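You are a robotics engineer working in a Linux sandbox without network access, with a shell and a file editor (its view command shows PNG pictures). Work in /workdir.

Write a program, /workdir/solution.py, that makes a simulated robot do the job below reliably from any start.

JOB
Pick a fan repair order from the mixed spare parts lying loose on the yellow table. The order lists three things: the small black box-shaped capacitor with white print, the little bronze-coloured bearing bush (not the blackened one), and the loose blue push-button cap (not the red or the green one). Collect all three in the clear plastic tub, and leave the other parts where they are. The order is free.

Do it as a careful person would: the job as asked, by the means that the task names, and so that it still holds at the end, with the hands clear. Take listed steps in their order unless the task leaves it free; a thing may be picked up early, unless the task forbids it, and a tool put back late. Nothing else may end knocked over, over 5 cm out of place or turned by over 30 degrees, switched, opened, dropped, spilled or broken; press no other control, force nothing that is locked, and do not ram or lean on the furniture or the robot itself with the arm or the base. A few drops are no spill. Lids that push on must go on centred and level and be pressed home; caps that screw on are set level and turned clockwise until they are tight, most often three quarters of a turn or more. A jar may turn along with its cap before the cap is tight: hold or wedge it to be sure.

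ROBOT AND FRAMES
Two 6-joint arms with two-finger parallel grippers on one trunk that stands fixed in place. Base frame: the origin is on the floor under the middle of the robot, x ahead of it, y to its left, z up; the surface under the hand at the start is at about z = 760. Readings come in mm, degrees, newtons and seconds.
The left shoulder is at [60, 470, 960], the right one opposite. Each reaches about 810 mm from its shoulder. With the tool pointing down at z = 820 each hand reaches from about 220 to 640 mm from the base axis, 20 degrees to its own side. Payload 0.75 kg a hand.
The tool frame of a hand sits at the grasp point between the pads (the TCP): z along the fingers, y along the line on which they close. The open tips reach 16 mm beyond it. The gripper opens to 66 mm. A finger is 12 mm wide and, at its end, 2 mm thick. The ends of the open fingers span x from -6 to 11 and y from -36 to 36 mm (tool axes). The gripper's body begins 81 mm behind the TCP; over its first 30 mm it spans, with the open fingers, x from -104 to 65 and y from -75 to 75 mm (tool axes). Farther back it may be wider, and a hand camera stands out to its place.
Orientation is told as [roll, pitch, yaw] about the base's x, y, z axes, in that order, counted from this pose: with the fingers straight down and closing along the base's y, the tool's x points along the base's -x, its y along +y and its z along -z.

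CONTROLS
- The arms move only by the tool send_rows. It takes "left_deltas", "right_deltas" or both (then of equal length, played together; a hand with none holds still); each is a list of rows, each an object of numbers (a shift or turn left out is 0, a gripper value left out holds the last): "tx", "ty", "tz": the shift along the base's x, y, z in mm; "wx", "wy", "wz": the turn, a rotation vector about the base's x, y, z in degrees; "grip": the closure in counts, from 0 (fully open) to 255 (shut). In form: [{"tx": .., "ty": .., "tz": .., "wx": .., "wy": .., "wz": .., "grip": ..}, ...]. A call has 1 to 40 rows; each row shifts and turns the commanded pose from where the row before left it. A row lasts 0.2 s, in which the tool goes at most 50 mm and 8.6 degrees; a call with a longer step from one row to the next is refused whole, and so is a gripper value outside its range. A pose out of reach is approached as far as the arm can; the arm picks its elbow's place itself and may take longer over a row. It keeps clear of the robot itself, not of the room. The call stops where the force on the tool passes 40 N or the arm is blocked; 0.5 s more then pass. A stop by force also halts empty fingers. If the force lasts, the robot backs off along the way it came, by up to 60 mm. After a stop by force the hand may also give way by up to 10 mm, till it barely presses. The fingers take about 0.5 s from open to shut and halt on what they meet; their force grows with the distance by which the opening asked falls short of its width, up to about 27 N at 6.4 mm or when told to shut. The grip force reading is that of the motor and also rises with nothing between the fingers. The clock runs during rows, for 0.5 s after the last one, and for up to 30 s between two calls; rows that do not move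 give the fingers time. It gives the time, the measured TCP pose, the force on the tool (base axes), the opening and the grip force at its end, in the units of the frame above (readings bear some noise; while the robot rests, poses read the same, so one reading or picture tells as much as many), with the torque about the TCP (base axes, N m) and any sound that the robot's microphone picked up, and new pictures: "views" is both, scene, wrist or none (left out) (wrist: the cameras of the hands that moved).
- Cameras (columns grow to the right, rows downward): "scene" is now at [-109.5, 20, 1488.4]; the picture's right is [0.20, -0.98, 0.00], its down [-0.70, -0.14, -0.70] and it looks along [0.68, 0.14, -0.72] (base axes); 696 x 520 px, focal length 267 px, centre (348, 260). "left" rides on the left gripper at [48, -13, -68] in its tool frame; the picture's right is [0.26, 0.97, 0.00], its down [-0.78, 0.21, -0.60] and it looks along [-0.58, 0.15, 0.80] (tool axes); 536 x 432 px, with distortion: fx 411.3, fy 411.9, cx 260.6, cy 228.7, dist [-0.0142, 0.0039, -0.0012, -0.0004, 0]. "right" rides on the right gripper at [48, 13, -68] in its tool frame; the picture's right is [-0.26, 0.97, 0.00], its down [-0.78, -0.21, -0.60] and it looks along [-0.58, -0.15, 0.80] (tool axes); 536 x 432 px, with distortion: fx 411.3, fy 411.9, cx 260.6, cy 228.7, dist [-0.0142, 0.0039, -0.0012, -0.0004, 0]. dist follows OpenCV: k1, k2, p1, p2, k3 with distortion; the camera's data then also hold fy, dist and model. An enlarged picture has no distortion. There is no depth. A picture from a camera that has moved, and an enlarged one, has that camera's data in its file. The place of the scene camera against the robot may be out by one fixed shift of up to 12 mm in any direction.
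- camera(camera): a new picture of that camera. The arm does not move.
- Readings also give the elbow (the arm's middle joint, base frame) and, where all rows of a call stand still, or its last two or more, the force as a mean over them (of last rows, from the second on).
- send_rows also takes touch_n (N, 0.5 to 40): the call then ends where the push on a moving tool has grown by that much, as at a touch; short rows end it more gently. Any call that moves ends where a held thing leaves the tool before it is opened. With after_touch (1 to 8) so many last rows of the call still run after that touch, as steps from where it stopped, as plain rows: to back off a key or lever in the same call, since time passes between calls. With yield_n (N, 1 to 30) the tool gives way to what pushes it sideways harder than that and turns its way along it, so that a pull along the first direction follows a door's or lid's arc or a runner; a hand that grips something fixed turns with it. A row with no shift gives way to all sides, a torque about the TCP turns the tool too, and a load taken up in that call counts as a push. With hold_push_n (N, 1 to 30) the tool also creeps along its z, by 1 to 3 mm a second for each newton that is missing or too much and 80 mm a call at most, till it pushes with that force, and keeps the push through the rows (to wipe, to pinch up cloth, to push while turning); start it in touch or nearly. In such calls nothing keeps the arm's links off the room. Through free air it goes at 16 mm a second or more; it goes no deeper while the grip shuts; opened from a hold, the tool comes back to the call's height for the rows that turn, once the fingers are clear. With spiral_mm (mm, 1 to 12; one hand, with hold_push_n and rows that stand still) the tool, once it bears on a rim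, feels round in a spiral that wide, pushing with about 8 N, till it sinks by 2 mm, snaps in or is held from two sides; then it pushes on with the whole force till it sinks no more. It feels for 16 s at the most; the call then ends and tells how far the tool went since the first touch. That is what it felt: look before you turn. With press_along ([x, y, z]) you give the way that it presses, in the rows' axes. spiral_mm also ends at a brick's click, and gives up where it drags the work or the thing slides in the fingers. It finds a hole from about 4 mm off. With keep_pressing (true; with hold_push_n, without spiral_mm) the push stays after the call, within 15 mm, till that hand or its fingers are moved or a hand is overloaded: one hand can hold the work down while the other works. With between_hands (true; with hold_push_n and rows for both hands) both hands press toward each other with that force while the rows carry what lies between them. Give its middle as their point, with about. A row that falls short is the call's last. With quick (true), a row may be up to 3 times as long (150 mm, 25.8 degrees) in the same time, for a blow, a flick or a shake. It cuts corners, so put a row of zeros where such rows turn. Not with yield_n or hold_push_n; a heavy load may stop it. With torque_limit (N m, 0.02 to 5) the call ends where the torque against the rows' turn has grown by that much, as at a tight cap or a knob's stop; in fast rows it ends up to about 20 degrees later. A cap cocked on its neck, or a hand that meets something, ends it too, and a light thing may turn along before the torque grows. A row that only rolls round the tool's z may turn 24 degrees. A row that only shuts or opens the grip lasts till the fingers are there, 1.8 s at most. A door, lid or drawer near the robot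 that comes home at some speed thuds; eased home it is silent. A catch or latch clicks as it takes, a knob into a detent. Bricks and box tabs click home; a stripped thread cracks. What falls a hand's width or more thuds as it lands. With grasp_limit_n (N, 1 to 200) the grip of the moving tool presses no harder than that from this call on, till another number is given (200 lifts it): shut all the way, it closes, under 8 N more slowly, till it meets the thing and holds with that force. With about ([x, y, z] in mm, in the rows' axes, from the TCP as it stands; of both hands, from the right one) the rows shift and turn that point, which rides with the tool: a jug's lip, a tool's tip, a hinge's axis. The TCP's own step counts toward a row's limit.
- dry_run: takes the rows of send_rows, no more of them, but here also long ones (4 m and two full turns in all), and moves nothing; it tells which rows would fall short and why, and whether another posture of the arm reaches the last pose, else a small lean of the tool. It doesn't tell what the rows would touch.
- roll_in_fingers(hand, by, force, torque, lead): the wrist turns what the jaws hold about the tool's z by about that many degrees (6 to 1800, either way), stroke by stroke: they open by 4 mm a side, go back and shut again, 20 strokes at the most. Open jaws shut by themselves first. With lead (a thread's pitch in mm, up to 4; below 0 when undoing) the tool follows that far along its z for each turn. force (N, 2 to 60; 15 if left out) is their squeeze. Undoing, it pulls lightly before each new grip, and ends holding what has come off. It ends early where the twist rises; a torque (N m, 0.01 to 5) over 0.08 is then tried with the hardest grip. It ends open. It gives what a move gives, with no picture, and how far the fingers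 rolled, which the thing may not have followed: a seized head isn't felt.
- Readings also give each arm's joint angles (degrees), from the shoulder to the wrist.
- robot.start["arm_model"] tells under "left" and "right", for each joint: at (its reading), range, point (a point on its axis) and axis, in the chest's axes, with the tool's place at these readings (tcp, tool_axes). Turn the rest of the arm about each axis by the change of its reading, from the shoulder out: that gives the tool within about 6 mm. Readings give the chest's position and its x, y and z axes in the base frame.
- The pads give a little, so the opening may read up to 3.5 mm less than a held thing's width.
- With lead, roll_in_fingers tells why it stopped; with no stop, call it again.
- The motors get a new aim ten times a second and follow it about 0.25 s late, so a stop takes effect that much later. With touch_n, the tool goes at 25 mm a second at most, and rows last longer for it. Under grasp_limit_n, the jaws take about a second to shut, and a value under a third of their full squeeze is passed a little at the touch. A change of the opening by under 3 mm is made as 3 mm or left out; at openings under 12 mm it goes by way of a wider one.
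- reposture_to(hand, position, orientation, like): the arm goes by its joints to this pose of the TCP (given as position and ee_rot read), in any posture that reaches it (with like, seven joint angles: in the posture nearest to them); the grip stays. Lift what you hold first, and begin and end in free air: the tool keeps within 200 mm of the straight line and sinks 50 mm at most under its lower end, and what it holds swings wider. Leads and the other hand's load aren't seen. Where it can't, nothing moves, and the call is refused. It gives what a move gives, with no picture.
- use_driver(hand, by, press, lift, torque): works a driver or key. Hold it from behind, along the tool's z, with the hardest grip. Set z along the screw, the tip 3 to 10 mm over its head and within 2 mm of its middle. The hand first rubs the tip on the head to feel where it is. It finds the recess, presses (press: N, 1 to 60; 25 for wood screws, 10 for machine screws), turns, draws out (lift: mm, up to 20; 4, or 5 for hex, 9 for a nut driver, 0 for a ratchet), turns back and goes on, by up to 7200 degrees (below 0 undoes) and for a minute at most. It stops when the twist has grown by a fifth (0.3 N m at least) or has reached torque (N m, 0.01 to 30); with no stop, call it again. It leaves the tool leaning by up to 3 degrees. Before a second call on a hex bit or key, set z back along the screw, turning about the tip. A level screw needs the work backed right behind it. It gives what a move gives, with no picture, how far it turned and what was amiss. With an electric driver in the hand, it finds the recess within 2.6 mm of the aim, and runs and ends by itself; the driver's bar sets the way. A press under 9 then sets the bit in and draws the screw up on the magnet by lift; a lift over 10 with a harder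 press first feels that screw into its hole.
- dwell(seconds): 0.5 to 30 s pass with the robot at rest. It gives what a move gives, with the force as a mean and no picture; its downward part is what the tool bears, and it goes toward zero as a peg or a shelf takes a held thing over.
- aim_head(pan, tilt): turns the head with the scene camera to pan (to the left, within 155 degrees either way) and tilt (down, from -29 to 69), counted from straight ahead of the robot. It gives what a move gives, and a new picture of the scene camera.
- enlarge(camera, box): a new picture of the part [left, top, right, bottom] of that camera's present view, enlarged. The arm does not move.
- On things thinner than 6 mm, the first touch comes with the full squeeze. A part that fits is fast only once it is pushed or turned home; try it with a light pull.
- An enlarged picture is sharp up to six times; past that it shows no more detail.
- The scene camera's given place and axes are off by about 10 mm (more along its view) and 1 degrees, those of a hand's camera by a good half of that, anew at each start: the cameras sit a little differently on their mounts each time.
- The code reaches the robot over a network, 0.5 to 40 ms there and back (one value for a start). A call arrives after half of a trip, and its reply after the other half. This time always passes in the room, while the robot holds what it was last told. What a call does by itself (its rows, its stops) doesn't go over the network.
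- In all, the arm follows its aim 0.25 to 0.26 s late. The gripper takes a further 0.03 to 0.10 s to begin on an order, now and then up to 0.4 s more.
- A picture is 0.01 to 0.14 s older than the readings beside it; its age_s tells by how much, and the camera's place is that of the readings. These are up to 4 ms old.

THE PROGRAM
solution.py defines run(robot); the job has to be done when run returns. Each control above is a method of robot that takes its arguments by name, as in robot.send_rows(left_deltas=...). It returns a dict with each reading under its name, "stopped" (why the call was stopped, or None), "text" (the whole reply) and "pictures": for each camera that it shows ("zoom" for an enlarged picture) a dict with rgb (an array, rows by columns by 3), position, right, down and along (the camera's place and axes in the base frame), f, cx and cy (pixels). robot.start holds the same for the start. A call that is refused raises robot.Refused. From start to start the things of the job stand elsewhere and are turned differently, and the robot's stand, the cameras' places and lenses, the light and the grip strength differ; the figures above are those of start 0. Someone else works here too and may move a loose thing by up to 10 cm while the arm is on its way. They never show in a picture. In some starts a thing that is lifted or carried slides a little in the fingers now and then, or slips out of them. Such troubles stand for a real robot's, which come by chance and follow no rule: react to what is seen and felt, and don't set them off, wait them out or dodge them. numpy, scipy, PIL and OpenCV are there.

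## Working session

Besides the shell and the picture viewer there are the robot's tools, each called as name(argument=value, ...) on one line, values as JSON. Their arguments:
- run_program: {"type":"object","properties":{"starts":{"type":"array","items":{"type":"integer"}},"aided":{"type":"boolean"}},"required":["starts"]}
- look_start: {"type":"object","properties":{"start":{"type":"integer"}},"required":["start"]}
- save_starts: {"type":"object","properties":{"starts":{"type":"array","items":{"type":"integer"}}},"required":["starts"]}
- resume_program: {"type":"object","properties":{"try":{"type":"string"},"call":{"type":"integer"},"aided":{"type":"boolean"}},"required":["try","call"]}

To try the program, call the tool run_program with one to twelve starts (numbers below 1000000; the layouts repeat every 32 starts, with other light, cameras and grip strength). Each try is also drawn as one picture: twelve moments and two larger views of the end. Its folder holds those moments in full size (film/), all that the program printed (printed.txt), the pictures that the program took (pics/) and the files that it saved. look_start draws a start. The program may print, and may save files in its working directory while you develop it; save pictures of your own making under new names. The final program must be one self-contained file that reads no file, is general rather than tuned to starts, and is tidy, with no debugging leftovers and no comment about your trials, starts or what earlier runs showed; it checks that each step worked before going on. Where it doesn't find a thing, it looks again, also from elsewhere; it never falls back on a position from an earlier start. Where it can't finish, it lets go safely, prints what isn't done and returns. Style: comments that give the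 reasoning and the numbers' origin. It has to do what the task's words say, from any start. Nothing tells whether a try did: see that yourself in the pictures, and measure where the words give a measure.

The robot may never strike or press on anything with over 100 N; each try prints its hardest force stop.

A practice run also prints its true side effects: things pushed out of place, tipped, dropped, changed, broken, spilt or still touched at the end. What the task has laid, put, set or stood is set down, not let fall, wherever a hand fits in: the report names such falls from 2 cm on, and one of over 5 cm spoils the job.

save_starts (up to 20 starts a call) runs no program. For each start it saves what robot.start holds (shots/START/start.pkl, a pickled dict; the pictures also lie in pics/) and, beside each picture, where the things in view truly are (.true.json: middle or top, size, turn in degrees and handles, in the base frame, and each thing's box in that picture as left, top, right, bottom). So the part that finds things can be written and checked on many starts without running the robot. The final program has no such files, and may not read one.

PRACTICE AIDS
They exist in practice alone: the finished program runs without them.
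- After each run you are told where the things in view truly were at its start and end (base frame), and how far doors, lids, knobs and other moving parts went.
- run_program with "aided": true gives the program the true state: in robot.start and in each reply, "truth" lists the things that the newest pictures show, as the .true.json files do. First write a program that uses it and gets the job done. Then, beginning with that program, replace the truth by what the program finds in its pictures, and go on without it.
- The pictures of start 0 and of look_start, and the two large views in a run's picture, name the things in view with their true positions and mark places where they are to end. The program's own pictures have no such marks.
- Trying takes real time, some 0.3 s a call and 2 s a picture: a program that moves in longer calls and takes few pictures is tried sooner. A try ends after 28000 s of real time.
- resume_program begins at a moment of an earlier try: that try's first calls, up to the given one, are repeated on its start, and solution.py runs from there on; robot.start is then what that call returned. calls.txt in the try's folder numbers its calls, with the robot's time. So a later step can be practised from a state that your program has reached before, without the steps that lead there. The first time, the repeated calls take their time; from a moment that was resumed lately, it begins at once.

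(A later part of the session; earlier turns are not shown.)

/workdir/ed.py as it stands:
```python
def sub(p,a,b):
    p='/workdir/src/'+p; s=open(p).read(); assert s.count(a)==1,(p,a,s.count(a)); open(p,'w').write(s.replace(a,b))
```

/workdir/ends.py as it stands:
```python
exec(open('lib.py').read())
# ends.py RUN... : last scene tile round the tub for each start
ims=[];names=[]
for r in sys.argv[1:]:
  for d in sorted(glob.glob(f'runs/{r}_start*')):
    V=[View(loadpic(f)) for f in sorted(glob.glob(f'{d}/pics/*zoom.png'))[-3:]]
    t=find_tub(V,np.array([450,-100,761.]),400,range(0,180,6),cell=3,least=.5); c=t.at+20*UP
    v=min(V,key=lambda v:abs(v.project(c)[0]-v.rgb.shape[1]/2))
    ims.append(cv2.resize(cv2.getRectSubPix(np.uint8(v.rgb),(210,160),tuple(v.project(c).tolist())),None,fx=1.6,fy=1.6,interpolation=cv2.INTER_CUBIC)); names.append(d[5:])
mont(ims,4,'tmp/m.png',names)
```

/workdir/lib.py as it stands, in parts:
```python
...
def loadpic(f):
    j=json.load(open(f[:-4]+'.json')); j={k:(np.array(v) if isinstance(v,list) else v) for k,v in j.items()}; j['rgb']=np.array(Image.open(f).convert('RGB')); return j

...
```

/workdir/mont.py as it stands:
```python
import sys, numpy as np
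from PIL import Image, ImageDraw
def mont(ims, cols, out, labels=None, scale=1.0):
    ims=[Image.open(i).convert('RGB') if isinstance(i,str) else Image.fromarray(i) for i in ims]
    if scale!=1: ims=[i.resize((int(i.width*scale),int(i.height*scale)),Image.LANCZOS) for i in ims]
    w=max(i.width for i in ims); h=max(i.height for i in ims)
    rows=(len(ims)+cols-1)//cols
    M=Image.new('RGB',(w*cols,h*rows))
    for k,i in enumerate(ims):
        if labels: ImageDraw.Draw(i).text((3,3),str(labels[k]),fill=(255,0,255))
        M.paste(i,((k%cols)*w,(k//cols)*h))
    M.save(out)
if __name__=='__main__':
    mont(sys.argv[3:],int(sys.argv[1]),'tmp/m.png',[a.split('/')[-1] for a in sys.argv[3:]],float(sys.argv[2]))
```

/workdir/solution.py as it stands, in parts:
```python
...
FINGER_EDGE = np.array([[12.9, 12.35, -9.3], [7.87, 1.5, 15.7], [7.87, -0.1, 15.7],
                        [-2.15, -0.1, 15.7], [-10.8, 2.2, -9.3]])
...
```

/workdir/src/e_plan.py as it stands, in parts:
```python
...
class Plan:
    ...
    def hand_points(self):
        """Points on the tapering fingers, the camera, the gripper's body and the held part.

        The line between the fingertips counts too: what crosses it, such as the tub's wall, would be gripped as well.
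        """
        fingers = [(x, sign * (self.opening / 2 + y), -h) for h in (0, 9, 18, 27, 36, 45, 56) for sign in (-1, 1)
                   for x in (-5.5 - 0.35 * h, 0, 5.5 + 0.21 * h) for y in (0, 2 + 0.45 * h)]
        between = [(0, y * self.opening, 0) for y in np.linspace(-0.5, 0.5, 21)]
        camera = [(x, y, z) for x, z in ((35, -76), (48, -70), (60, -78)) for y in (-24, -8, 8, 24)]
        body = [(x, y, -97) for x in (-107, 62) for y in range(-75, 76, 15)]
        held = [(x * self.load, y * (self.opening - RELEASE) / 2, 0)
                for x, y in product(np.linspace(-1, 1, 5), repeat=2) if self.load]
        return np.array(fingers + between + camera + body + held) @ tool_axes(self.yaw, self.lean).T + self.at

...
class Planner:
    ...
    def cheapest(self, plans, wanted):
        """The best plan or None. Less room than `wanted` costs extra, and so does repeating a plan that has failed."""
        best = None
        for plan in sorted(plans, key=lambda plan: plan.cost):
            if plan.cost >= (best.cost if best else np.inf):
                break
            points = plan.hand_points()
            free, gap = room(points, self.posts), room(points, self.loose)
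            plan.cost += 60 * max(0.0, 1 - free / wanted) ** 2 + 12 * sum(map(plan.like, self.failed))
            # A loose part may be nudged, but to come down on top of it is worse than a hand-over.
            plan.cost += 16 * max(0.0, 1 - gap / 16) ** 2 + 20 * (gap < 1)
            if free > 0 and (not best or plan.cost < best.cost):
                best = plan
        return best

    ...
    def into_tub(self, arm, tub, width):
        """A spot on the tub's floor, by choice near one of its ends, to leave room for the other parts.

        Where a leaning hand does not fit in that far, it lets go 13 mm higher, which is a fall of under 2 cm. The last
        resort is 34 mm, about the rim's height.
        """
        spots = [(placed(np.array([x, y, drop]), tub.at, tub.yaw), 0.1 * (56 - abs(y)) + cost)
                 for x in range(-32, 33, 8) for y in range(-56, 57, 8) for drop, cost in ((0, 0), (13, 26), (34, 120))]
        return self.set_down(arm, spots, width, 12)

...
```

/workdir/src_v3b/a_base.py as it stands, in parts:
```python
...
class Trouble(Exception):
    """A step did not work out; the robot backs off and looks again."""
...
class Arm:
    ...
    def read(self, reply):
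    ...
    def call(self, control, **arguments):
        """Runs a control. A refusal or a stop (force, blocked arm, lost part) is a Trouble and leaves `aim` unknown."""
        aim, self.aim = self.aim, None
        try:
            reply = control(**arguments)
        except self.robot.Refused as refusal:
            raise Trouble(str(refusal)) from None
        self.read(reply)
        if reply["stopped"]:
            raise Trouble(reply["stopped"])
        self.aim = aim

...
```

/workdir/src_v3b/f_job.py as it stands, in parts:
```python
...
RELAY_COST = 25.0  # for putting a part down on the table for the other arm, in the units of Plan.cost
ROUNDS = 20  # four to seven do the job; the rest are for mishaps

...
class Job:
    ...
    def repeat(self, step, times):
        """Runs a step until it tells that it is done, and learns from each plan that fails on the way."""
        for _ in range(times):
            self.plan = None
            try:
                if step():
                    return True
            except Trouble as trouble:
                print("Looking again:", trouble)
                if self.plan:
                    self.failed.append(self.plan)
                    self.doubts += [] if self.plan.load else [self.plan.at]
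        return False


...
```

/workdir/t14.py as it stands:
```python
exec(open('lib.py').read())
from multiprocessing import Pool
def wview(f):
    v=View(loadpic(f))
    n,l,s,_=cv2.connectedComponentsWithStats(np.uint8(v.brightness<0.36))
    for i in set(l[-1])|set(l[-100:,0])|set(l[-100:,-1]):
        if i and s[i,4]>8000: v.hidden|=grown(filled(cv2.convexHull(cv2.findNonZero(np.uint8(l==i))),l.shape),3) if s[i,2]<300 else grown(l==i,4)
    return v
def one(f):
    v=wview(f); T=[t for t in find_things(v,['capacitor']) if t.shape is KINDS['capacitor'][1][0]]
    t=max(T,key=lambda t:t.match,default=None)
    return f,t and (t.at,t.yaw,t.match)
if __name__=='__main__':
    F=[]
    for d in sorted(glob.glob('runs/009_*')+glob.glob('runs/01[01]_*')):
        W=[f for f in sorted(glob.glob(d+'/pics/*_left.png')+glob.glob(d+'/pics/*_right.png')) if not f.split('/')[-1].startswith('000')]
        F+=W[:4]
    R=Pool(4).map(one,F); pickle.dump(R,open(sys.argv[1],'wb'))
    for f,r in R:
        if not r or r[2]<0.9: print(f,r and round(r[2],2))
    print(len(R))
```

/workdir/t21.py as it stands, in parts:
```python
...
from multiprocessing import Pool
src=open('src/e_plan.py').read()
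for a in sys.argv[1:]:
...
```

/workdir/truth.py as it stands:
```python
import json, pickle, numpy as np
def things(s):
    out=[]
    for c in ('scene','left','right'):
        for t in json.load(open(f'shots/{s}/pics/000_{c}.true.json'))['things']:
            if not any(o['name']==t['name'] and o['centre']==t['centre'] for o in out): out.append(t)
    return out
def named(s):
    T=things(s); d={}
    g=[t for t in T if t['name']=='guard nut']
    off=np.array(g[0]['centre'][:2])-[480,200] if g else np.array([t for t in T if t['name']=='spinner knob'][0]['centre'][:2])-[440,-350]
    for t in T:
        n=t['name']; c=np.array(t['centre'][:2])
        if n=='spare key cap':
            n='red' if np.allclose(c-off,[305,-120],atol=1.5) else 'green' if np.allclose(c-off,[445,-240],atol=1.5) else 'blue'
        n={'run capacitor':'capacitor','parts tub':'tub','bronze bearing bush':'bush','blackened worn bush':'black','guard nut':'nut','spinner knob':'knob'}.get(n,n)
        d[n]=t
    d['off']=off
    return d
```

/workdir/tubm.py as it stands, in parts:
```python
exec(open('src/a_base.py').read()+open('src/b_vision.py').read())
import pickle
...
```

```bash
cd /workdir && python3 - <<'EOF'
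from ed import sub
sub('e_plan.py','''"""A spot on the tub's floor, by choice near one of its ends, to leave room for the other parts.''',
 '''"""A spot on the tub's floor, by choice near one of its corners, to leave room for the other parts.''')
sub('e_plan.py','0.1 * (56 - abs(y)) + cost)','0.2 * (88 - abs(x) - abs(y)) + cost)')
sub('e_plan.py','''            # A loose part may be nudged, but to come down on top of it is worse than a hand-over.
''','''            # A loose part may be nudged, so it weighs less; but to come down on it is worse than a hand-over.
''')
sub('e_plan.py','''        """The best plan or None. Less room than `wanted` costs extra, and so does repeating a plan that has failed."""
''','''        """The best plan or None. Less room than `wanted` costs extra, and so does repeating a plan that has failed.

        The weights only rank the evils: to graze a thing (60) is worse than a hand-over (25) or a lean of 45
        degrees (17), and one failure (12) is enough to bring up the next best pose.
        """
''')
sub('e_plan.py','''        The line between the fingertips counts too: what crosses it, such as the tub's wall, would be gripped as well.
''','''        Camera and body are placed by the robot's data, the fingers' taper is that of FINGER_EDGE. The line between
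        the fingertips counts too: what crosses it, such as the tub's wall, would be gripped as well.
''')
# a refusal of any control, also of a camera, only ends the round
sub('a_base.py','''        """Runs a control. A refusal or a stop (force, blocked arm, lost part) is a Trouble and leaves `aim` unknown."""
        aim, self.aim = self.aim, None
        try:
            reply = control(**arguments)
        except self.robot.Refused as refusal:
            raise Trouble(str(refusal)) from None
''','''        """Runs a control. A stop (force, blocked arm, lost part) is a Trouble; it or a refusal leaves `aim` unknown."""
        aim, self.aim = self.aim, None
        reply = control(**arguments)
''')
sub('f_job.py','''            except Trouble as trouble:
                print("Looking again:", trouble)
                if self.plan:
                    self.failed.append(self.plan)
                    self.doubts += [] if self.plan.load else [self.plan.at]
''','''            except (Trouble, self.robot.Refused) as trouble:
                print("Looking again:", trouble)
                if self.plan:
                    self.failed.append(self.plan)
                    if not self.plan.load:  # it was a grasp
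                        self.doubts.append(self.plan.at)
''')
sub('f_job.py','''ROUNDS = 20  # four to seven do the job; the rest are for mishaps''',
 '''ROUNDS = 20  # three parts, up to three hand-overs and a last look make seven; the rest are for mishaps''')
EOF
awk 'length>120' src/[a-f]_*.py; sh build.sh clean; wc -l solution.py; python3 -m pyflakes solution.py 2>&1 | head; grep -n -i -E "debug|trial|start [0-9]|run [0-9]|truth|open\(" solution.py; rm -rf src_v4; cp -r src src_v4
```

```text
1152 solution.py
python3.13: No module named pyflakes
```

run_program(starts=[201,204,207,210,213,216,219,222,194,203,220,223])

```text
start 201: the program ran to its end; ended at 165 s after 175 calls; force stops 0; side effects: none; picture: runs/019_start201/film.png
truly, at the start (base frame, mm): run capacitor middle [523.0, -162.0, 767.0], turned -91.0 degrees; parts tub middle [574.0, 29.0, 780.0], turned -44.0 degrees; bronze bearing bush middle [447.0, -23.0, 765.0], turned -61.0 degrees; spare key cap middle [390.0, -34.0, 769.0], turned 15.0 degrees; blackened worn bush middle [425.0, 180.0, 765.0], turned -90.0 degrees; spare key cap middle [405.0, -120.0, 769.0], turned -90.0 degrees; guard nut middle [580.0, 200.0, 766.0], turned -90.0 degrees; left table drawer middle [540.0, 165.0, 658.0], slid to 0.0 (shut 0.0, open 340.0); spare key cap middle [545.0, -240.0, 769.0], turned -90.0 degrees; spinner knob middle [540.0, -350.0, 773.0], turned -90.0 degrees
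truly, at the end (base frame, mm): run capacitor middle [557.0, 18.0, 771.0], turned -37.0 degrees; parts tub middle [575.0, 31.0, 780.0], turned -44.0 degrees; bronze bearing bush middle [607.0, 52.0, 769.0], turned -68.0 degrees; spare key cap middle [586.0, 59.0, 773.0], turned 33.0 degrees; spinner knob middle [540.0, -350.0, 773.0], turned -90.0 degrees; blackened worn bush middle [425.0, 180.0, 765.0], turned -90.0 degrees; guard nut middle [580.0, 200.0, 766.0], turned -90.0 degrees; right table drawer middle [540.0, -380.0, 658.0], slid to 0.0 (shut 0.0, open 340.0); socket switch middle [695.0, 372.0, 794.0], turned to -12.0 degrees (shut -12.0, open 12.0)
truly, parts that move: left table drawer slides from 0 (shut) to 340 (open) mm: 0 at the start, 0 to 0 on the way, 0 at the end; socket switch turns from -12 (shut) to 12 (open) degrees: -12 at the start, -12 to -12 on the way, -12 at the end; right table drawer slides from 0 (shut) to 340 (open) mm: 0 at the start, 0 to 0 on the way, 0 at the end; high speed button slides from 0 (shut) to 7 (open) mm: -0 at the start, -0 to -0 on the way, -0 at the end; medium speed button slides from 0 (shut) to 7 (open) mm: -0 at the start, -0 to -0 on the way, -0 at the end; low speed button slides from 0 (shut) to 7 (open) mm: -0 at the start, -0 to -0 on the way, -0 at the end; tilt knob turns from -180 (shut) to 90 (open) degrees: -0 at the start, -0 to -0 on the way, -0 at the end; off button slides from 0 (shut) to 7 (open) mm: -0 at the start, -0 to -0 on the way, -0 at the end
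All three parts are in the tub.

start 204: the program ran to its end; ended at 180 s after 203 calls; force stops 0; side effects: none; picture: runs/019_start204/film.png
truly, at the start (base frame, mm): run capacitor middle [312.0, -425.0, 767.0], turned 114.0 degrees; parts tub middle [458.0, -170.0, 780.0], turned 170.0 degrees; bronze bearing bush middle [342.0, 118.0, 765.0], turned -30.0 degrees; spare key cap middle [334.0, -56.0, 769.0], turned -26.0 degrees; blackened worn bush middle [325.0, 80.0, 765.0], turned -90.0 degrees; spare key cap middle [445.0, -340.0, 769.0], turned -90.0 degrees; spinner knob middle [440.0, -450.0, 773.0], turned -90.0 degrees; spare key cap middle [305.0, -220.0, 769.0], turned -90.0 degrees; guard nut middle [480.0, 100.0, 766.0], turned -90.0 degrees; left table drawer middle [440.0, 65.0, 658.0], slid to 0.0 (shut 0.0, open 340.0); right table drawer middle [440.0, -480.0, 658.0], slid to 0.0 (shut 0.0, open 340.0)
truly, at the end (base frame, mm): run capacitor middle [467.0, -193.0, 771.0], turned 95.0 degrees; parts tub middle [460.0, -169.0, 780.0], turned 170.0 degrees; bronze bearing bush middle [479.0, -136.0, 769.0], turned -30.0 degrees; spare key cap middle [450.0, -146.0, 773.0], turned -65.0 degrees; spinner knob middle [440.0, -450.0, 773.0], turned -90.0 degrees; spare key cap middle [445.0, -340.0, 769.0], turned -90.0 degrees; spare key cap middle [305.0, -220.0, 769.0], turned -90.0 degrees; socket switch middle [594.0, 272.0, 794.0], turned to -12.0 degrees (shut -12.0, open 12.0); right table drawer middle [440.0, -480.0, 658.0], slid to 0.0 (shut 0.0, open 340.0); blackened worn bush middle [325.0, 80.0, 765.0], turned -90.0 degrees; guard nut middle [480.0, 100.0, 766.0], turned -90.0 degrees
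truly, parts that move: left table drawer slides from 0 (shut) to 340 (open) mm: 0 at the start, 0 to 0 on the way, 0 at the end; right table drawer slides from 0 (shut) to 340 (open) mm: 0 at the start, 0 to 0 on the way, 0 at the end; socket switch turns from -12 (shut) to 12 (open) degrees: -12 at the start, -12 to -12 on the way, -12 at the end; ring clasp turns from 0 (shut) to 70 (open) degrees: 50 at the start, 50 to 50 on the way, 50 at the end; tilt knob turns from -180 (shut) to 90 (open) degrees: -0 at the start, -0 to -0 on the way, -0 at the end; motor shaft turns from 0 (shut) to 360 (open) degrees: 0 at the start, 0 to 0 on the way, 0 at the end
All three parts are in the tub.

start 207: the program ran to its end; ended at 174 s after 180 calls; force stops 0; side effects: none; picture: runs/019_start207/film.png
truly, at the start (base frame, mm): run capacitor middle [352.0, -335.0, 767.0], turned -141.0 degrees; parts tub middle [457.0, -100.0, 780.0], turned 6.0 degrees; bronze bearing bush middle [424.0, 72.0, 765.0], turned 86.0 degrees; spare key cap middle [366.0, -13.0, 769.0], turned 178.0 degrees; blackened worn bush middle [275.0, 130.0, 765.0], turned -90.0 degrees; guard nut middle [430.0, 150.0, 766.0], turned -90.0 degrees; spare key cap middle [395.0, -290.0, 769.0], turned -90.0 degrees; spare key cap middle [255.0, -170.0, 769.0], turned -90.0 degrees; spinner knob middle [390.0, -400.0, 773.0], turned -90.0 degrees; socket switch middle [545.0, 322.0, 794.0], turned to -12.0 degrees (shut -12.0, open 12.0)
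truly, at the end (base frame, mm): run capacitor middle [476.0, -115.0, 771.0], turned -73.0 degrees; parts tub middle [458.0, -99.0, 780.0], turned 6.0 degrees; bronze bearing bush middle [462.0, -58.0, 769.0], turned 100.0 degrees; spare key cap middle [437.0, -77.0, 773.0], turned 85.0 degrees; spinner knob middle [390.0, -400.0, 773.0], turned -90.0 degrees; spare key cap middle [395.0, -290.0, 769.0], turned -90.0 degrees; socket switch middle [545.0, 322.0, 794.0], turned to -12.0 degrees (shut -12.0, open 12.0); spare key cap middle [255.0, -170.0, 769.0], turned -90.0 degrees; guard nut middle [430.0, 150.0, 766.0], turned -90.0 degrees; blackened worn bush middle [275.0, 130.0, 765.0], turned -90.0 degrees; ring clasp middle [585.0, -605.0, 764.0], turned to 50.0 degrees (shut 0.0, open 70.0)
truly, parts that move: socket switch turns from -12 (shut) to 12 (open) degrees: -12 at the start, -12 to -12 on the way, -12 at the end; ring clasp turns from 0 (shut) to 70 (open) degrees: 50 at the start, 50 to 50 on the way, 50 at the end; tilt knob turns from -180 (shut) to 90 (open) degrees: -0 at the start, -0 to -0 on the way, -0 at the end; motor shaft turns from 0 (shut) to 360 (open) degrees: 0 at the start, 0 to 0 on the way, 0 at the end; fan motor turns from -15 (shut) to 23 (open) degrees: 20.2 at the start, 20.2 to 20.2 on the way, 20.2 at the end; high speed button slides from 0 (shut) to 7 (open) mm: -0 at the start, -0 to -0 on the way, -0 at the end; medium speed button slides from 0 (shut) to 7 (open) mm: -0 at the start, -0 to -0 on the way, -0 at the end; low speed button slides from 0 (shut) to 7 (open) mm: -0 at the start, -0 to -0 on the way, -0 at the end
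All three parts are in the tub.

start 210: the program ran to its end; ended at 178 s after 179 calls; force stops 0; side effects: none; picture: runs/019_start210/film.png
truly, at the start (base frame, mm): run capacitor middle [256.0, -86.0, 767.0], turned -14.0 degrees; parts tub middle [467.0, 17.0, 780.0], turned 170.0 degrees; bronze bearing bush middle [453.0, 151.0, 765.0], turned 165.0 degrees; spare key cap middle [346.0, 113.0, 769.0], turned -178.0 degrees; spare key cap middle [305.0, -20.0, 769.0], turned -90.0 degrees; spare key cap middle [445.0, -140.0, 769.0], turned -90.0 degrees; spinner knob middle [440.0, -250.0, 773.0], turned -90.0 degrees; guard nut middle [480.0, 300.0, 766.0], turned -90.0 degrees; left table drawer middle [440.0, 265.0, 658.0], slid to 0.0 (shut 0.0, open 340.0); socket switch middle [594.0, 472.0, 794.0], turned to -12.0 degrees (shut -12.0, open 12.0); right table drawer middle [440.0, -280.0, 658.0], slid to 0.0 (shut 0.0, open 340.0)
truly, at the end (base frame, mm): run capacitor middle [465.0, 32.0, 771.0], turned 65.0 degrees; parts tub middle [469.0, 15.0, 780.0], turned 170.0 degrees; bronze bearing bush middle [476.0, -34.0, 769.0], turned 165.0 degrees; spare key cap middle [449.0, -23.0, 773.0], turned -153.0 degrees; blackened worn bush middle [325.0, 280.0, 765.0], turned -90.0 degrees; spinner knob middle [440.0, -250.0, 773.0], turned -90.0 degrees; guard nut middle [480.0, 300.0, 766.0], turned -90.0 degrees; socket switch middle [594.0, 472.0, 794.0], turned to -12.0 degrees (shut -12.0, open 12.0); spare key cap middle [445.0, -140.0, 769.0], turned -90.0 degrees; right table drawer middle [440.0, -280.0, 658.0], slid to 0.0 (shut 0.0, open 340.0); left table drawer middle [440.0, 265.0, 658.0], slid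 to 0.0 (shut 0.0, open 340.0); ring clasp middle [635.0, -455.0, 764.0], turned to 50.0 degrees (shut 0.0, open 70.0); spare key cap middle [305.0, -20.0, 769.0], turned -90.0 degrees
truly, parts that move: left table drawer slides from 0 (shut) to 340 (open) mm: 0 at the start, 0 to 0 on the way, 0 at the end; socket switch turns from -12 (shut) to 12 (open) degrees: -12 at the start, -12 to -12 on the way, -12 at the end; right table drawer slides from 0 (shut) to 340 (open) mm: 0 at the start, 0 to 0 on the way, 0 at the end; ring clasp turns from 0 (shut) to 70 (open) degrees: 50 at the start, 50 to 50 on the way, 50 at the end; fan motor turns from -15 (shut) to 23 (open) degrees: 20.2 at the start, 20.2 to 20.2 on the way, 20.2 at the end
All three parts are in the tub.

start 213: the program ran to its end; ended at 237 s after 257 calls; force stops 0; side effects: none; picture: runs/019_start213/film.png
truly, at the start (base frame, mm): run capacitor middle [395.0, -153.0, 767.0], turned -49.0 degrees; parts tub middle [498.0, 45.0, 780.0], turned 10.0 degrees; bronze bearing bush middle [344.0, 158.0, 765.0], turned 27.0 degrees; spare key cap middle [364.0, 62.0, 769.0], turned -56.0 degrees; spare key cap middle [305.0, -20.0, 769.0], turned -90.0 degrees; spare key cap middle [445.0, -140.0, 769.0], turned -90.0 degrees; spinner knob middle [440.0, -250.0, 773.0], turned -90.0 degrees; blackened worn bush middle [325.0, 280.0, 765.0], turned -90.0 degrees; guard nut middle [480.0, 300.0, 766.0], turned -90.0 degrees; right table drawer middle [440.0, -280.0, 658.0], slid to 0.0 (shut 0.0, open 340.0); left table drawer middle [440.0, 265.0, 658.0], slid to 0.0 (shut 0.0, open 340.0)
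truly, at the end (base frame, mm): run capacitor middle [496.0, 80.0, 771.0], turned -64.0 degrees; parts tub middle [499.0, 43.0, 780.0], turned 10.0 degrees; bronze bearing bush middle [518.0, 20.0, 769.0], turned 5.0 degrees; spare key cap middle [504.0, 40.0, 773.0], turned -69.0 degrees; blackened worn bush middle [325.0, 280.0, 765.0], turned -90.0 degrees; spinner knob middle [440.0, -250.0, 773.0], turned -90.0 degrees; guard nut middle [480.0, 300.0, 766.0], turned -90.0 degrees; socket switch middle [595.0, 472.0, 794.0], turned to -12.0 degrees (shut -12.0, open 12.0); spare key cap middle [445.0, -140.0, 769.0], turned -90.0 degrees; right table drawer middle [440.0, -280.0, 658.0], slid to 0.0 (shut 0.0, open 340.0); left table drawer middle [440.0, 265.0, 658.0], slid to 0.0 (shut 0.0, open 340.0); ring clasp middle [635.0, -455.0, 764.0], turned to 50.0 degrees (shut 0.0, open 70.0); spare key cap middle [305.0, -20.0, 769.0], turned -90.0 degrees
truly, parts that move: right table drawer slides from 0 (shut) to 340 (open) mm: 0 at the start, 0 to 0 on the way, 0 at the end; left table drawer slides from 0 (shut) to 340 (open) mm: 0 at the start, 0 to 0 on the way, 0 at the end; socket switch turns from -12 (shut) to 12 (open) degrees: -12 at the start, -12 to -12 on the way, -12 at the end; ring clasp turns from 0 (shut) to 70 (open) degrees: 50 at the start, 50 to 50 on the way, 50 at the end; tilt knob turns from -180 (shut) to 90 (open) degrees: -0 at the start, -0 to -0 on the way, -0 at the end; motor shaft turns from 0 (shut) to 360 (open) degrees: 0 at the start, 0 to 0 on the way, 0 at the end; fan motor turns from -15 (shut) to 23 (open) degrees: 20.2 at the start, 20.2 to 20.2 on the way, 20.2 at the end
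All three parts are in the tub.

start 216: the program ran to its end; ended at 170 s after 188 calls; force stops 0; side effects: none; picture: runs/019_start216/film.png
truly, at the start (base frame, mm): run capacitor middle [321.0, -320.0, 767.0], turned -76.0 degrees; parts tub middle [406.0, -92.0, 780.0], turned -178.0 degrees; bronze bearing bush middle [363.0, 115.0, 765.0], turned 162.0 degrees; spare key cap middle [317.0, -39.0, 769.0], turned 109.0 degrees; spinner knob middle [390.0, -400.0, 773.0], turned -90.0 degrees; spare key cap middle [395.0, -290.0, 769.0], turned -90.0 degrees; blackened worn bush middle [275.0, 130.0, 765.0], turned -90.0 degrees; spare key cap middle [255.0, -170.0, 769.0], turned -90.0 degrees; guard nut middle [430.0, 150.0, 766.0], turned -90.0 degrees; ring clasp middle [585.0, -605.0, 764.0], turned to 50.0 degrees (shut 0.0, open 70.0); microfibre towel middle [743.0, -327.0, 773.0], its own corners [[776.0, -341.0, 763.0], [552.0, -379.0, 764.0], [774.0, -258.0, 790.0], [929.0, -295.0, 774.0]], 56% lying open; screwdriver middle [810.0, -327.0, 784.0], turned -92.0 degrees; motor shaft middle [813.0, -220.0, 889.0], turned to 0.0 degrees (shut 0.0, open 360.0)
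truly, at the end (base frame, mm): run capacitor middle [416.0, -103.0, 771.0], turned -72.0 degrees; parts tub middle [407.0, -93.0, 780.0], turned -178.0 degrees; bronze bearing bush middle [401.0, -55.0, 769.0], turned 119.0 degrees; spare key cap middle [385.0, -65.0, 773.0], turned 130.0 degrees; spinner knob middle [390.0, -400.0, 773.0], turned -90.0 degrees; spare key cap middle [395.0, -290.0, 769.0], turned -90.0 degrees; socket switch middle [544.0, 322.0, 794.0], turned to -12.0 degrees (shut -12.0, open 12.0); spare key cap middle [255.0, -170.0, 769.0], turned -90.0 degrees; guard nut middle [430.0, 150.0, 766.0], turned -90.0 degrees; blackened worn bush middle [275.0, 130.0, 765.0], turned -90.0 degrees; ring clasp middle [585.0, -605.0, 764.0], turned to 50.0 degrees (shut 0.0, open 70.0)
truly, parts that move: ring clasp turns from 0 (shut) to 70 (open) degrees: 50 at the start, 50 to 50 on the way, 50 at the end; motor shaft turns from 0 (shut) to 360 (open) degrees: 0 at the start, 0 to 0 on the way, 0 at the end; socket switch turns from -12 (shut) to 12 (open) degrees: -12 at the start, -12 to -12 on the way, -12 at the end; tilt knob turns from -180 (shut) to 90 (open) degrees: -0 at the start, -0 to -0 on the way, -0 at the end
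All three parts are in the tub.

start 219: the program ran to its end; ended at 198 s after 205 calls; force stops 0; side effects: none; picture: runs/019_start219/film.png
truly, at the start (base frame, mm): run capacitor middle [359.0, -424.0, 767.0], turned -94.0 degrees; parts tub middle [475.0, -75.0, 780.0], turned -150.0 degrees; bronze bearing bush middle [364.0, 104.0, 765.0], turned 133.0 degrees; spare key cap middle [445.0, -340.0, 769.0], turned -90.0 degrees; spinner knob middle [440.0, -450.0, 773.0], turned -90.0 degrees; blackened worn bush middle [325.0, 80.0, 765.0], turned -90.0 degrees; guard nut middle [480.0, 100.0, 766.0], turned -90.0 degrees; right table drawer middle [440.0, -480.0, 658.0], slid to 0.0 (shut 0.0, open 340.0); left table drawer middle [440.0, 65.0, 658.0], slid to 0.0 (shut 0.0, open 340.0); microfibre towel middle [793.0, -377.0, 773.0], its own corners [[826.0, -392.0, 763.0], [602.0, -429.0, 764.0], [824.0, -308.0, 790.0], [979.0, -346.0, 774.0]], 56% lying open
truly, at the end (base frame, mm): run capacitor middle [476.0, -85.0, 771.0], turned -45.0 degrees; parts tub middle [474.0, -68.0, 780.0], turned -150.0 degrees; bronze bearing bush middle [462.0, -50.0, 769.0], turned 124.0 degrees; spare key cap middle [431.0, -51.0, 773.0], turned -10.0 degrees; spinner knob middle [440.0, -450.0, 773.0], turned -90.0 degrees; spare key cap middle [445.0, -340.0, 769.0], turned -90.0 degrees; spare key cap middle [305.0, -220.0, 769.0], turned -90.0 degrees; socket switch middle [595.0, 272.0, 794.0], turned to -12.0 degrees (shut -12.0, open 12.0); right table drawer middle [440.0, -480.0, 658.0], slid to 0.0 (shut 0.0, open 340.0); blackened worn bush middle [325.0, 80.0, 765.0], turned -90.0 degrees; guard nut middle [480.0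, 100.0, 766.0], turned -90.0 degrees
truly, parts that move: right table drawer slides from 0 (shut) to 340 (open) mm: 0 at the start, 0 to 0 on the way, 0 at the end; left table drawer slides from 0 (shut) to 340 (open) mm: 0 at the start, 0 to 0 on the way, 0 at the end; socket switch turns from -12 (shut) to 12 (open) degrees: -12 at the start, -12 to -12 on the way, -12 at the end; tilt knob turns from -180 (shut) to 90 (open) degrees: -0 at the start, -0 to -0 on the way, -0 at the end; high speed button slides from 0 (shut) to 7 (open) mm: -0 at the start, -0 to -0 on the way, -0 at the end; medium speed button slides from 0 (shut) to 7 (open) mm: -0 at the start, -0 to -0 on the way, -0 at the end; low speed button slides from 0 (shut) to 7 (open) mm: -0 at the start, -0 to -0 on the way, -0 at the end; motor shaft turns from 0 (shut) to 360 (open) degrees: 0 at the start, 0 to 0 on the way, 0 at the end
Looking again: the bronze bush is not where it was
All three parts are in the tub.

start 222: the program ran to its end; ended at 203 s after 192 calls; force stops 0; side effects: none; picture: runs/019_start222/film.png
truly, at the start (base frame, mm): run capacitor middle [434.0, -139.0, 767.0], turned -56.0 degrees; parts tub middle [570.0, 30.0, 780.0], turned 45.0 degrees; bronze bearing bush middle [447.0, 115.0, 765.0], turned -160.0 degrees; spare key cap middle [406.0, 52.0, 769.0], turned -157.0 degrees; spare key cap middle [405.0, -20.0, 769.0], turned -90.0 degrees; blackened worn bush middle [425.0, 280.0, 765.0], turned -90.0 degrees; spare key cap middle [545.0, -140.0, 769.0], turned -90.0 degrees; spinner knob middle [540.0, -250.0, 773.0], turned -90.0 degrees
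truly, at the end (base frame, mm): run capacitor middle [583.0, 33.0, 771.0], turned -58.0 degrees; parts tub middle [572.0, 31.0, 780.0], turned 45.0 degrees; bronze bearing bush middle [549.0, 60.0, 769.0], turned -156.0 degrees; spare key cap middle [533.0, 51.0, 773.0], turned -150.0 degrees; blackened worn bush middle [425.0, 280.0, 765.0], turned -90.0 degrees; spinner knob middle [540.0, -250.0, 773.0], turned -90.0 degrees; guard nut middle [580.0, 300.0, 766.0], turned -90.0 degrees; spare key cap middle [545.0, -140.0, 769.0], turned -90.0 degrees; right table drawer middle [540.0, -280.0, 658.0], slid to 0.0 (shut 0.0, open 340.0); socket switch middle [694.0, 472.0, 794.0], turned to -12.0 degrees (shut -12.0, open 12.0); left table drawer middle [540.0, 265.0, 658.0], slid to 0.0 (shut 0.0, open 340.0)
truly, parts that move: left table drawer slides from 0 (shut) to 340 (open) mm: 0 at the start, 0 to 0 on the way, 0 at the end; socket switch turns from -12 (shut) to 12 (open) degrees: -12 at the start, -12 to -12 on the way, -12 at the end; right table drawer slides from 0 (shut) to 340 (open) mm: 0 at the start, 0 to 0 on the way, 0 at the end; ring clasp turns from 0 (shut) to 70 (open) degrees: 50 at the start, 50 to 50 on the way, 50 at the end; tilt knob turns from -180 (shut) to 90 (open) degrees: -0 at the start, -0 to -0 on the way, -0 at the end; motor shaft turns from 0 (shut) to 360 (open) degrees: 0 at the start, 0 to 0 on the way, 0 at the end
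Looking again: the tub is not where it was
Looking again: the tub is not in view
Looking again: the tub is not in view
Looking again: the tub is not in view
Looking again: the tub is not in view
All three parts are in the tub.

start 194: the program ran to its end; ended at 188 s after 202 calls; force stops 0; side effects: none; picture: runs/019_start194/film.png
truly, at the start (base frame, mm): run capacitor middle [437.0, -218.0, 767.0], turned -99.0 degrees; parts tub middle [564.0, -8.0, 780.0], turned 40.0 degrees; bronze bearing bush middle [510.0, 146.0, 765.0], turned -72.0 degrees; spare key cap middle [388.0, 159.0, 769.0], turned 107.0 degrees; spare key cap middle [405.0, -70.0, 769.0], turned -90.0 degrees; blackened worn bush middle [425.0, 230.0, 765.0], turned -90.0 degrees; spare key cap middle [545.0, -190.0, 769.0], turned -90.0 degrees; spinner knob middle [540.0, -300.0, 773.0], turned -90.0 degrees; guard nut middle [580.0, 250.0, 766.0], turned -90.0 degrees
truly, at the end (base frame, mm): run capacitor middle [581.0, -18.0, 771.0], turned -52.0 degrees; parts tub middle [566.0, -8.0, 780.0], turned 40.0 degrees; bronze bearing bush middle [544.0, 12.0, 769.0], turned -83.0 degrees; spare key cap middle [522.0, 14.0, 773.0], turned 103.0 degrees; blackened worn bush middle [425.0, 230.0, 765.0], turned -90.0 degrees; spinner knob middle [540.0, -300.0, 773.0], turned -90.0 degrees; guard nut middle [580.0, 250.0, 766.0], turned -90.0 degrees; spare key cap middle [545.0, -190.0, 769.0], turned -90.0 degrees; right table drawer middle [540.0, -330.0, 658.0], slid to 0.0 (shut 0.0, open 340.0); socket switch middle [695.0, 422.0, 794.0], turned to -12.0 degrees (shut -12.0, open 12.0); left table drawer middle [540.0, 215.0, 658.0], slid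 to 0.0 (shut 0.0, open 340.0)
truly, parts that move: socket switch turns from -12 (shut) to 12 (open) degrees: -12 at the start, -12 to -12 on the way, -12 at the end; left table drawer slides from 0 (shut) to 340 (open) mm: 0 at the start, 0 to 0 on the way, 0 at the end; right table drawer slides from 0 (shut) to 340 (open) mm: 0 at the start, 0 to 0 on the way, 0 at the end; ring clasp turns from 0 (shut) to 70 (open) degrees: 50 at the start, 50 to 50 on the way, 50 at the end; tilt knob turns from -180 (shut) to 90 (open) degrees: -0 at the start, -0 to -0 on the way, -0 at the end; motor shaft turns from 0 (shut) to 360 (open) degrees: 0 at the start, 0 to 0 on the way, 0 at the end; high speed button slides from 0 (shut) to 7 (open) mm: -0 at the start, -0 to -0 on the way, -0 at the end
Looking again: the capacitor is not where it was
All three parts are in the tub.

start 203: the program ran to its end; ended at 169 s after 175 calls; force stops 0; side effects: none; picture: runs/019_start203/film.png
truly, at the start (base frame, mm): run capacitor middle [495.0, -147.0, 767.0], turned -172.0 degrees; parts tub middle [508.0, -10.0, 780.0], turned 40.0 degrees; bronze bearing bush middle [357.0, 192.0, 765.0], turned 43.0 degrees; spare key cap middle [310.0, 180.0, 769.0], turned 25.0 degrees; spare key cap middle [355.0, -70.0, 769.0], turned -90.0 degrees; spare key cap middle [495.0, -190.0, 769.0], turned -90.0 degrees; blackened worn bush middle [375.0, 230.0, 765.0], turned -90.0 degrees; spinner knob middle [490.0, -300.0, 773.0], turned -90.0 degrees; guard nut middle [530.0, 250.0, 766.0], turned -90.0 degrees; left table drawer middle [490.0, 215.0, 658.0], slid to 0.0 (shut 0.0, open 340.0); right table drawer middle [490.0, -330.0, 658.0],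 slid to 0.0 (shut 0.0, open 340.0); socket switch middle [644.0, 422.0, 794.0], turned to -12.0 degrees (shut -12.0, open 12.0)
truly, at the end (base frame, mm): run capacitor middle [508.0, -27.0, 771.0], turned 142.0 degrees; parts tub middle [510.0, -13.0, 780.0], turned 41.0 degrees; bronze bearing bush middle [474.0, 19.0, 769.0], turned -33.0 degrees; spare key cap middle [492.0, 6.0, 773.0], turned 22.0 degrees; blackened worn bush middle [375.0, 230.0, 765.0], turned -90.0 degrees; spinner knob middle [490.0, -300.0, 773.0], turned -90.0 degrees; guard nut middle [530.0, 250.0, 766.0], turned -90.0 degrees; spare key cap middle [495.0, -190.0, 769.0], turned -90.0 degrees; socket switch middle [644.0, 422.0, 794.0], turned to -12.0 degrees (shut -12.0, open 12.0); right table drawer middle [490.0, -330.0, 658.0], slid to 0.0 (shut 0.0, open 340.0); spare key cap middle [355.0, -70.0, 769.0], turned -90.0 degrees; left table drawer middle [490.0, 215.0, 658.0], slid to 0.0 (shut 0.0, open 340.0); ring clasp middle [685.0, -505.0, 764.0], turned to 50.0 degrees (shut 0.0, open 70.0)
truly, parts that move: left table drawer slides from 0 (shut) to 340 (open) mm: 0 at the start, 0 to 0 on the way, 0 at the end; right table drawer slides from 0 (shut) to 340 (open) mm: 0 at the start, 0 to 0 on the way, 0 at the end; socket switch turns from -12 (shut) to 12 (open) degrees: -12 at the start, -12 to -12 on the way, -12 at the end; ring clasp turns from 0 (shut) to 70 (open) degrees: 50 at the start, 50 to 50 on the way, 50 at the end; motor shaft turns from 0 (shut) to 360 (open) degrees: 0 at the start, 0 to 0 on the way, 0 at the end; tilt knob turns from -180 (shut) to 90 (open) degrees: -0 at the start, -0 to -0 on the way, -0 at the end
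All three parts are in the tub.

start 220: the program ran to its end; ended at 286 s after 277 calls; force stops 0; side effects: none; picture: runs/019_start220/film.png
truly, at the start (base frame, mm): run capacitor middle [406.0, -47.0, 767.0], turned -141.0 degrees; parts tub middle [523.0, -59.0, 780.0], turned -2.0 degrees; bronze bearing bush middle [469.0, 142.0, 765.0], turned 9.0 degrees; spare key cap middle [466.0, 92.0, 769.0], turned -110.0 degrees; spare key cap middle [355.0, -70.0, 769.0], turned -90.0 degrees; blackened worn bush middle [375.0, 230.0, 765.0], turned -90.0 degrees; spare key cap middle [495.0, -190.0, 769.0], turned -90.0 degrees; guard nut middle [530.0, 250.0, 766.0], turned -90.0 degrees; spinner knob middle [490.0, -300.0, 773.0], turned -90.0 degrees; left table drawer middle [490.0, 215.0, 658.0], slid to 0.0 (shut 0.0, open 340.0); socket switch middle [645.0, 422.0, 794.0], turned to -12.0 degrees (shut -12.0, open 12.0)
truly, at the end (base frame, mm): run capacitor middle [501.0, -73.0, 771.0], turned 103.0 degrees; parts tub middle [525.0, -57.0, 780.0], turned -2.0 degrees; bronze bearing bush middle [542.0, -8.0, 769.0], turned -24.0 degrees; spare key cap middle [543.0, -22.0, 773.0], turned -141.0 degrees; blackened worn bush middle [375.0, 230.0, 765.0], turned -90.0 degrees; spinner knob middle [490.0, -300.0, 773.0], turned -90.0 degrees; guard nut middle [530.0, 250.0, 766.0], turned -90.0 degrees; spare key cap middle [495.0, -190.0, 769.0], turned -90.0 degrees; socket switch middle [645.0, 422.0, 794.0], turned to -12.0 degrees (shut -12.0, open 12.0); right table drawer middle [490.0, -330.0, 658.0], slid to 0.0 (shut 0.0, open 340.0); spare key cap middle [355.0, -70.0, 769.0], turned -90.0 degrees; left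 table drawer middle [490.0, 215.0, 658.0], slid to 0.0 (shut 0.0, open 340.0); ring clasp middle [685.0, -505.0, 764.0], turned to 50.0 degrees (shut 0.0, open 70.0)
truly, parts that move: left table drawer slides from 0 (shut) to 340 (open) mm: 0 at the start, 0 to 0 on the way, 0 at the end; socket switch turns from -12 (shut) to 12 (open) degrees: -12 at the start, -12 to -12 on the way, -12 at the end; right table drawer slides from 0 (shut) to 340 (open) mm: 0 at the start, 0 to 0 on the way, 0 at the end; ring clasp turns from 0 (shut) to 70 (open) degrees: 50 at the start, 50 to 50 on the way, 50 at the end; motor shaft turns from 0 (shut) to 360 (open) degrees: 0 at the start, 0 to 0 on the way, 0 at the end; tilt knob turns from -180 (shut) to 90 (open) degrees: -0 at the start, -0 to -0 on the way, -0 at the end; fan motor turns from -15 (shut) to 23 (open) degrees: 20.2 at the start, 20.2 to 20.2 on the way, 20.2 at the end
Looking again: the capacitor is not where it was
All three parts are in the tub.

start 223: the program ran to its end; ended at 171 s after 187 calls; force stops 0; side effects: none; picture: runs/019_start223/film.png
truly, at the start (base frame, mm): run capacitor middle [461.0, -169.0, 767.0], turned -94.0 degrees; parts tub middle [465.0, -17.0, 780.0], turned 4.0 degrees; bronze bearing bush middle [418.0, 120.0, 765.0], turned 168.0 degrees; spare key cap middle [303.0, 72.0, 769.0], turned 35.0 degrees; spare key cap middle [305.0, -120.0, 769.0], turned -90.0 degrees; blackened worn bush middle [325.0, 180.0, 765.0], turned -90.0 degrees; spare key cap middle [445.0, -240.0, 769.0], turned -90.0 degrees; guard nut middle [480.0, 200.0, 766.0], turned -90.0 degrees; spinner knob middle [440.0, -350.0, 773.0], turned -90.0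 degrees; left table drawer middle [440.0, 165.0, 658.0], slid to 0.0 (shut 0.0, open 340.0); socket switch middle [595.0, 372.0, 794.0], turned to -12.0 degrees (shut -12.0, open 12.0); right table drawer middle [440.0, -380.0, 658.0], slid to 0.0 (shut 0.0, open 340.0)
truly, at the end (base frame, mm): run capacitor middle [461.0, -34.0, 771.0], turned -69.0 degrees; parts tub middle [468.0, -17.0, 780.0], turned 4.0 degrees; bronze bearing bush middle [457.0, 15.0, 769.0], turned 139.0 degrees; spare key cap middle [479.0, 3.0, 773.0], turned 45.0 degrees; spinner knob middle [440.0, -350.0, 773.0], turned -90.0 degrees; spare key cap middle [445.0, -240.0, 769.0], turned -90.0 degrees; blackened worn bush middle [325.0, 180.0, 765.0], turned -90.0 degrees; socket switch middle [595.0, 372.0, 794.0], turned to -12.0 degrees (shut -12.0, open 12.0); guard nut middle [480.0, 200.0, 766.0], turned -90.0 degrees; right table drawer middle [440.0, -380.0, 658.0], slid to 0.0 (shut 0.0, open 340.0); spare key cap middle [305.0, -120.0, 769.0], turned -90.0 degrees; ring clasp middle [635.0, -555.0, 764.0], turned to 50.0 degrees (shut 0.0, open 70.0); left table drawer middle [440.0, 165.0, 658.0], slid to 0.0 (shut 0.0, open 340.0)
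truly, parts that move: left table drawer slides from 0 (shut) to 340 (open) mm: 0 at the start, 0 to 0 on the way, 0 at the end; socket switch turns from -12 (shut) to 12 (open) degrees: -12 at the start, -12 to -12 on the way, -12 at the end; right table drawer slides from 0 (shut) to 340 (open) mm: 0 at the start, 0 to 0 on the way, 0 at the end; ring clasp turns from 0 (shut) to 70 (open) degrees: 50 at the start, 50 to 50 on the way, 50 at the end; motor shaft turns from 0 (shut) to 360 (open) degrees: 0 at the start, 0 to 0 on the way, 0 at the end; tilt knob turns from -180 (shut) to 90 (open) degrees: -0 at the start, -0 to -0 on the way, -0 at the end
All three parts are in the tub.
```

```bash
cd /workdir && python3 ends.py 019 && ls runs/019_start222/pics | tr '\n' ' ' && echo && grep -n -E "camera|enlarge" runs/019_start222/calls.txt | cut -c1-110 | head -70
```

```text
000_left.json 000_left.png 000_right.json 000_right.png 000_scene.json 000_scene.png 001_scene.json 001_scene.png 006_zoom.json 006_zoom.png 007_zoom.json 007_zoom.png 008_zoom.json 008_zoom.png 012_right.json 012_right.png 015_zoom.json 015_zoom.png 016_right.json 016_right.png 019_right.json 019_right.png 038_right.json 038_right.png 040_zoom.json 040_zoom.png 041_zoom.json 041_zoom.png 042_zoom.json 042_zoom.png 045_right.json 045_right.png 047_zoom.json 047_zoom.png 048_zoom.json 048_zoom.png 049_zoom.json 049_zoom.png 052_right.json 052_right.png 054_zoom.json 054_zoom.png 055_zoom.json 055_zoom.png 056_zoom.json 056_zoom.png 059_right.json 059_right.png 061_zoom.json 061_zoom.png 062_zoom.json 062_zoom.png 063_zoom.json 063_zoom.png 066_right.json 066_right.png 068_zoom.json 068_zoom.png 069_zoom.json 069_zoom.png 070_zoom.json 070_zoom.png 073_right.json 073_right.png 099_zoom.json 099_zoom.png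 100_zoom.json 100_zoom.png 101_zoom.json 101_zoom.png 105_left.json 105_left.png 108_zoom.json 108_zoom.png 109_left.json 109_left.png 111_left.json 111_left.png 131_left.json 131_left.png 133_left.json 133_left.png 160_zoom.json 160_zoom.png 161_zoom.json 161_zoom.png 162_zoom.json 162_zoom.png 166_left.json 166_left.png 169_zoom.json 169_zoom.png 170_left.json 170_left.png 172_left.json 172_left.png 192_left.json 192_left.png 214_zoom.json 214_zoom.png 215_zoom.json 215_zoom.png 216_zoom.json 216_zoom.png 
6:6 6.8 s enlarge
7:7 6.8 s enlarge
8:8 6.8 s enlarge
11:11 13.6 s camera
14:14 15.9 s enlarge
15:15 17.1 s camera
17:17 18.8 s camera
33:33 34.9 s camera
35:35 39.3 s enlarge
36:36 39.3 s enlarge
37:37 39.3 s enlarge
39:39 45.4 s camera
41:41 49.6 s enlarge
42:42 49.7 s enlarge
43:43 49.7 s enlarge
45:45 55.6 s camera
47:47 59.8 s enlarge
48:48 59.9 s enlarge
49:49 59.9 s enlarge
51:51 66.3 s camera
53:53 70.8 s enlarge
54:54 70.8 s enlarge
55:55 70.9 s enlarge
57:57 77.1 s camera
59:59 81.4 s enlarge
60:60 81.4 s enlarge
61:61 81.4 s enlarge
63:63 87.7 s camera
86:86 108.6 s enlarge
87:87 108.6 s enlarge
88:88 108.7 s enlarge
91:91 115.0 s camera
94:94 117.2 s enlarge
95:95 117.8 s camera
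97:97 119.2 s camera
114:114 134.0 s camera
116:116 135.0 s camera
141:141 156.8 s enlarge
142:142 156.8 s enlarge
143:143 156.9 s enlarge
146:146 163.7 s camera
149:149 166.8 s enlarge
150:150 167.5 s camera
152:152 168.7 s camera
170:170 185.9 s camera
190:190 203.4 s enlarge
191:191 203.4 s enlarge
192:192 203.4 s enlarge
```

View /workdir/tmp/m.png

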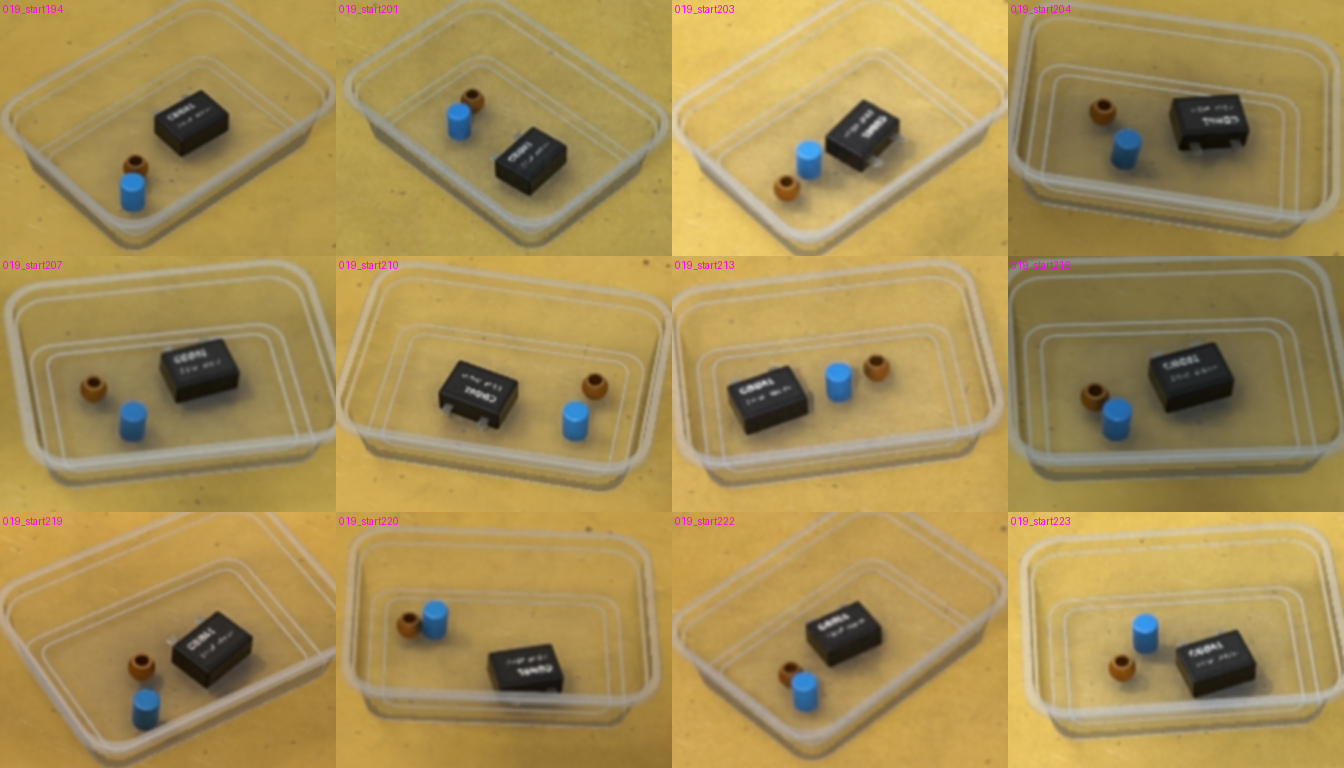

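```bash
cd /workdir && cat > t22.py <<'EOF'
exec(open('lib.py').read())
d='runs/019_start222/pics/'
names=['038_right','045_right','052_right','059_right','066_right','073_right']
mont([loadpic(d+n+'.png')['rgb'] for n in names],3,'tmp/m.png',names)
for n in names:
    j=loadpic(d+n+'.png'); print(n,j['position'],j['along'])
EOF
python3 t22.py; grep -n "def wview" -A22 t14.py
```

```text
038_right [496.2  -9.6 848.6] [ 0.8  0.6 -0.1]
045_right [522.3 -34.2 849.7] [ 0.8  0.6 -0.1]
052_right [500.4 -15.8 848.3] [ 0.8  0.6 -0.1]
059_right [523.1 -36.  848.5] [ 0.8  0.6 -0.1]
066_right [500.1 -16.4 847.4] [ 0.8  0.6 -0.1]
073_right [498.5 -16.9 862.4] [ 0.8  0.6 -0.3]
3:def wview(f):
4-    v=View(loadpic(f))
5-    n,l,s,_=cv2.connectedComponentsWithStats(np.uint8(v.brightness<0.36))
6-    for i in set(l[-1])|set(l[-100:,0])|set(l[-100:,-1]):
7-        if i and s[i,4]>8000: v.hidden|=grown(filled(cv2.convexHull(cv2.findNonZero(np.uint8(l==i))),l.shape),3) if s[i,2]<300 else grown(l==i,4)
8-    return v
9-def one(f):
10-    v=wview(f); T=[t for t in find_things(v,['capacitor']) if t.shape is KINDS['capacitor'][1][0]]
11-    t=max(T,key=lambda t:t.match,default=None)
12-    return f,t and (t.at,t.yaw,t.match)
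13-if __name__=='__main__':
14-    F=[]
15-    for d in sorted(glob.glob('runs/009_*')+glob.glob('runs/01[01]_*')):
16-        W=[f for f in sorted(glob.glob(d+'/pics/*_left.png')+glob.glob(d+'/pics/*_right.png')) if not f.split('/')[-1].startswith('000')]
17-        F+=W[:4]
18-    R=Pool(4).map(one,F); pickle.dump(R,open(sys.argv[1],'wb'))
19-    for f,r in R:
20-        if not r or r[2]<0.9: print(f,r and round(r[2],2))
21-    print(len(R))
```

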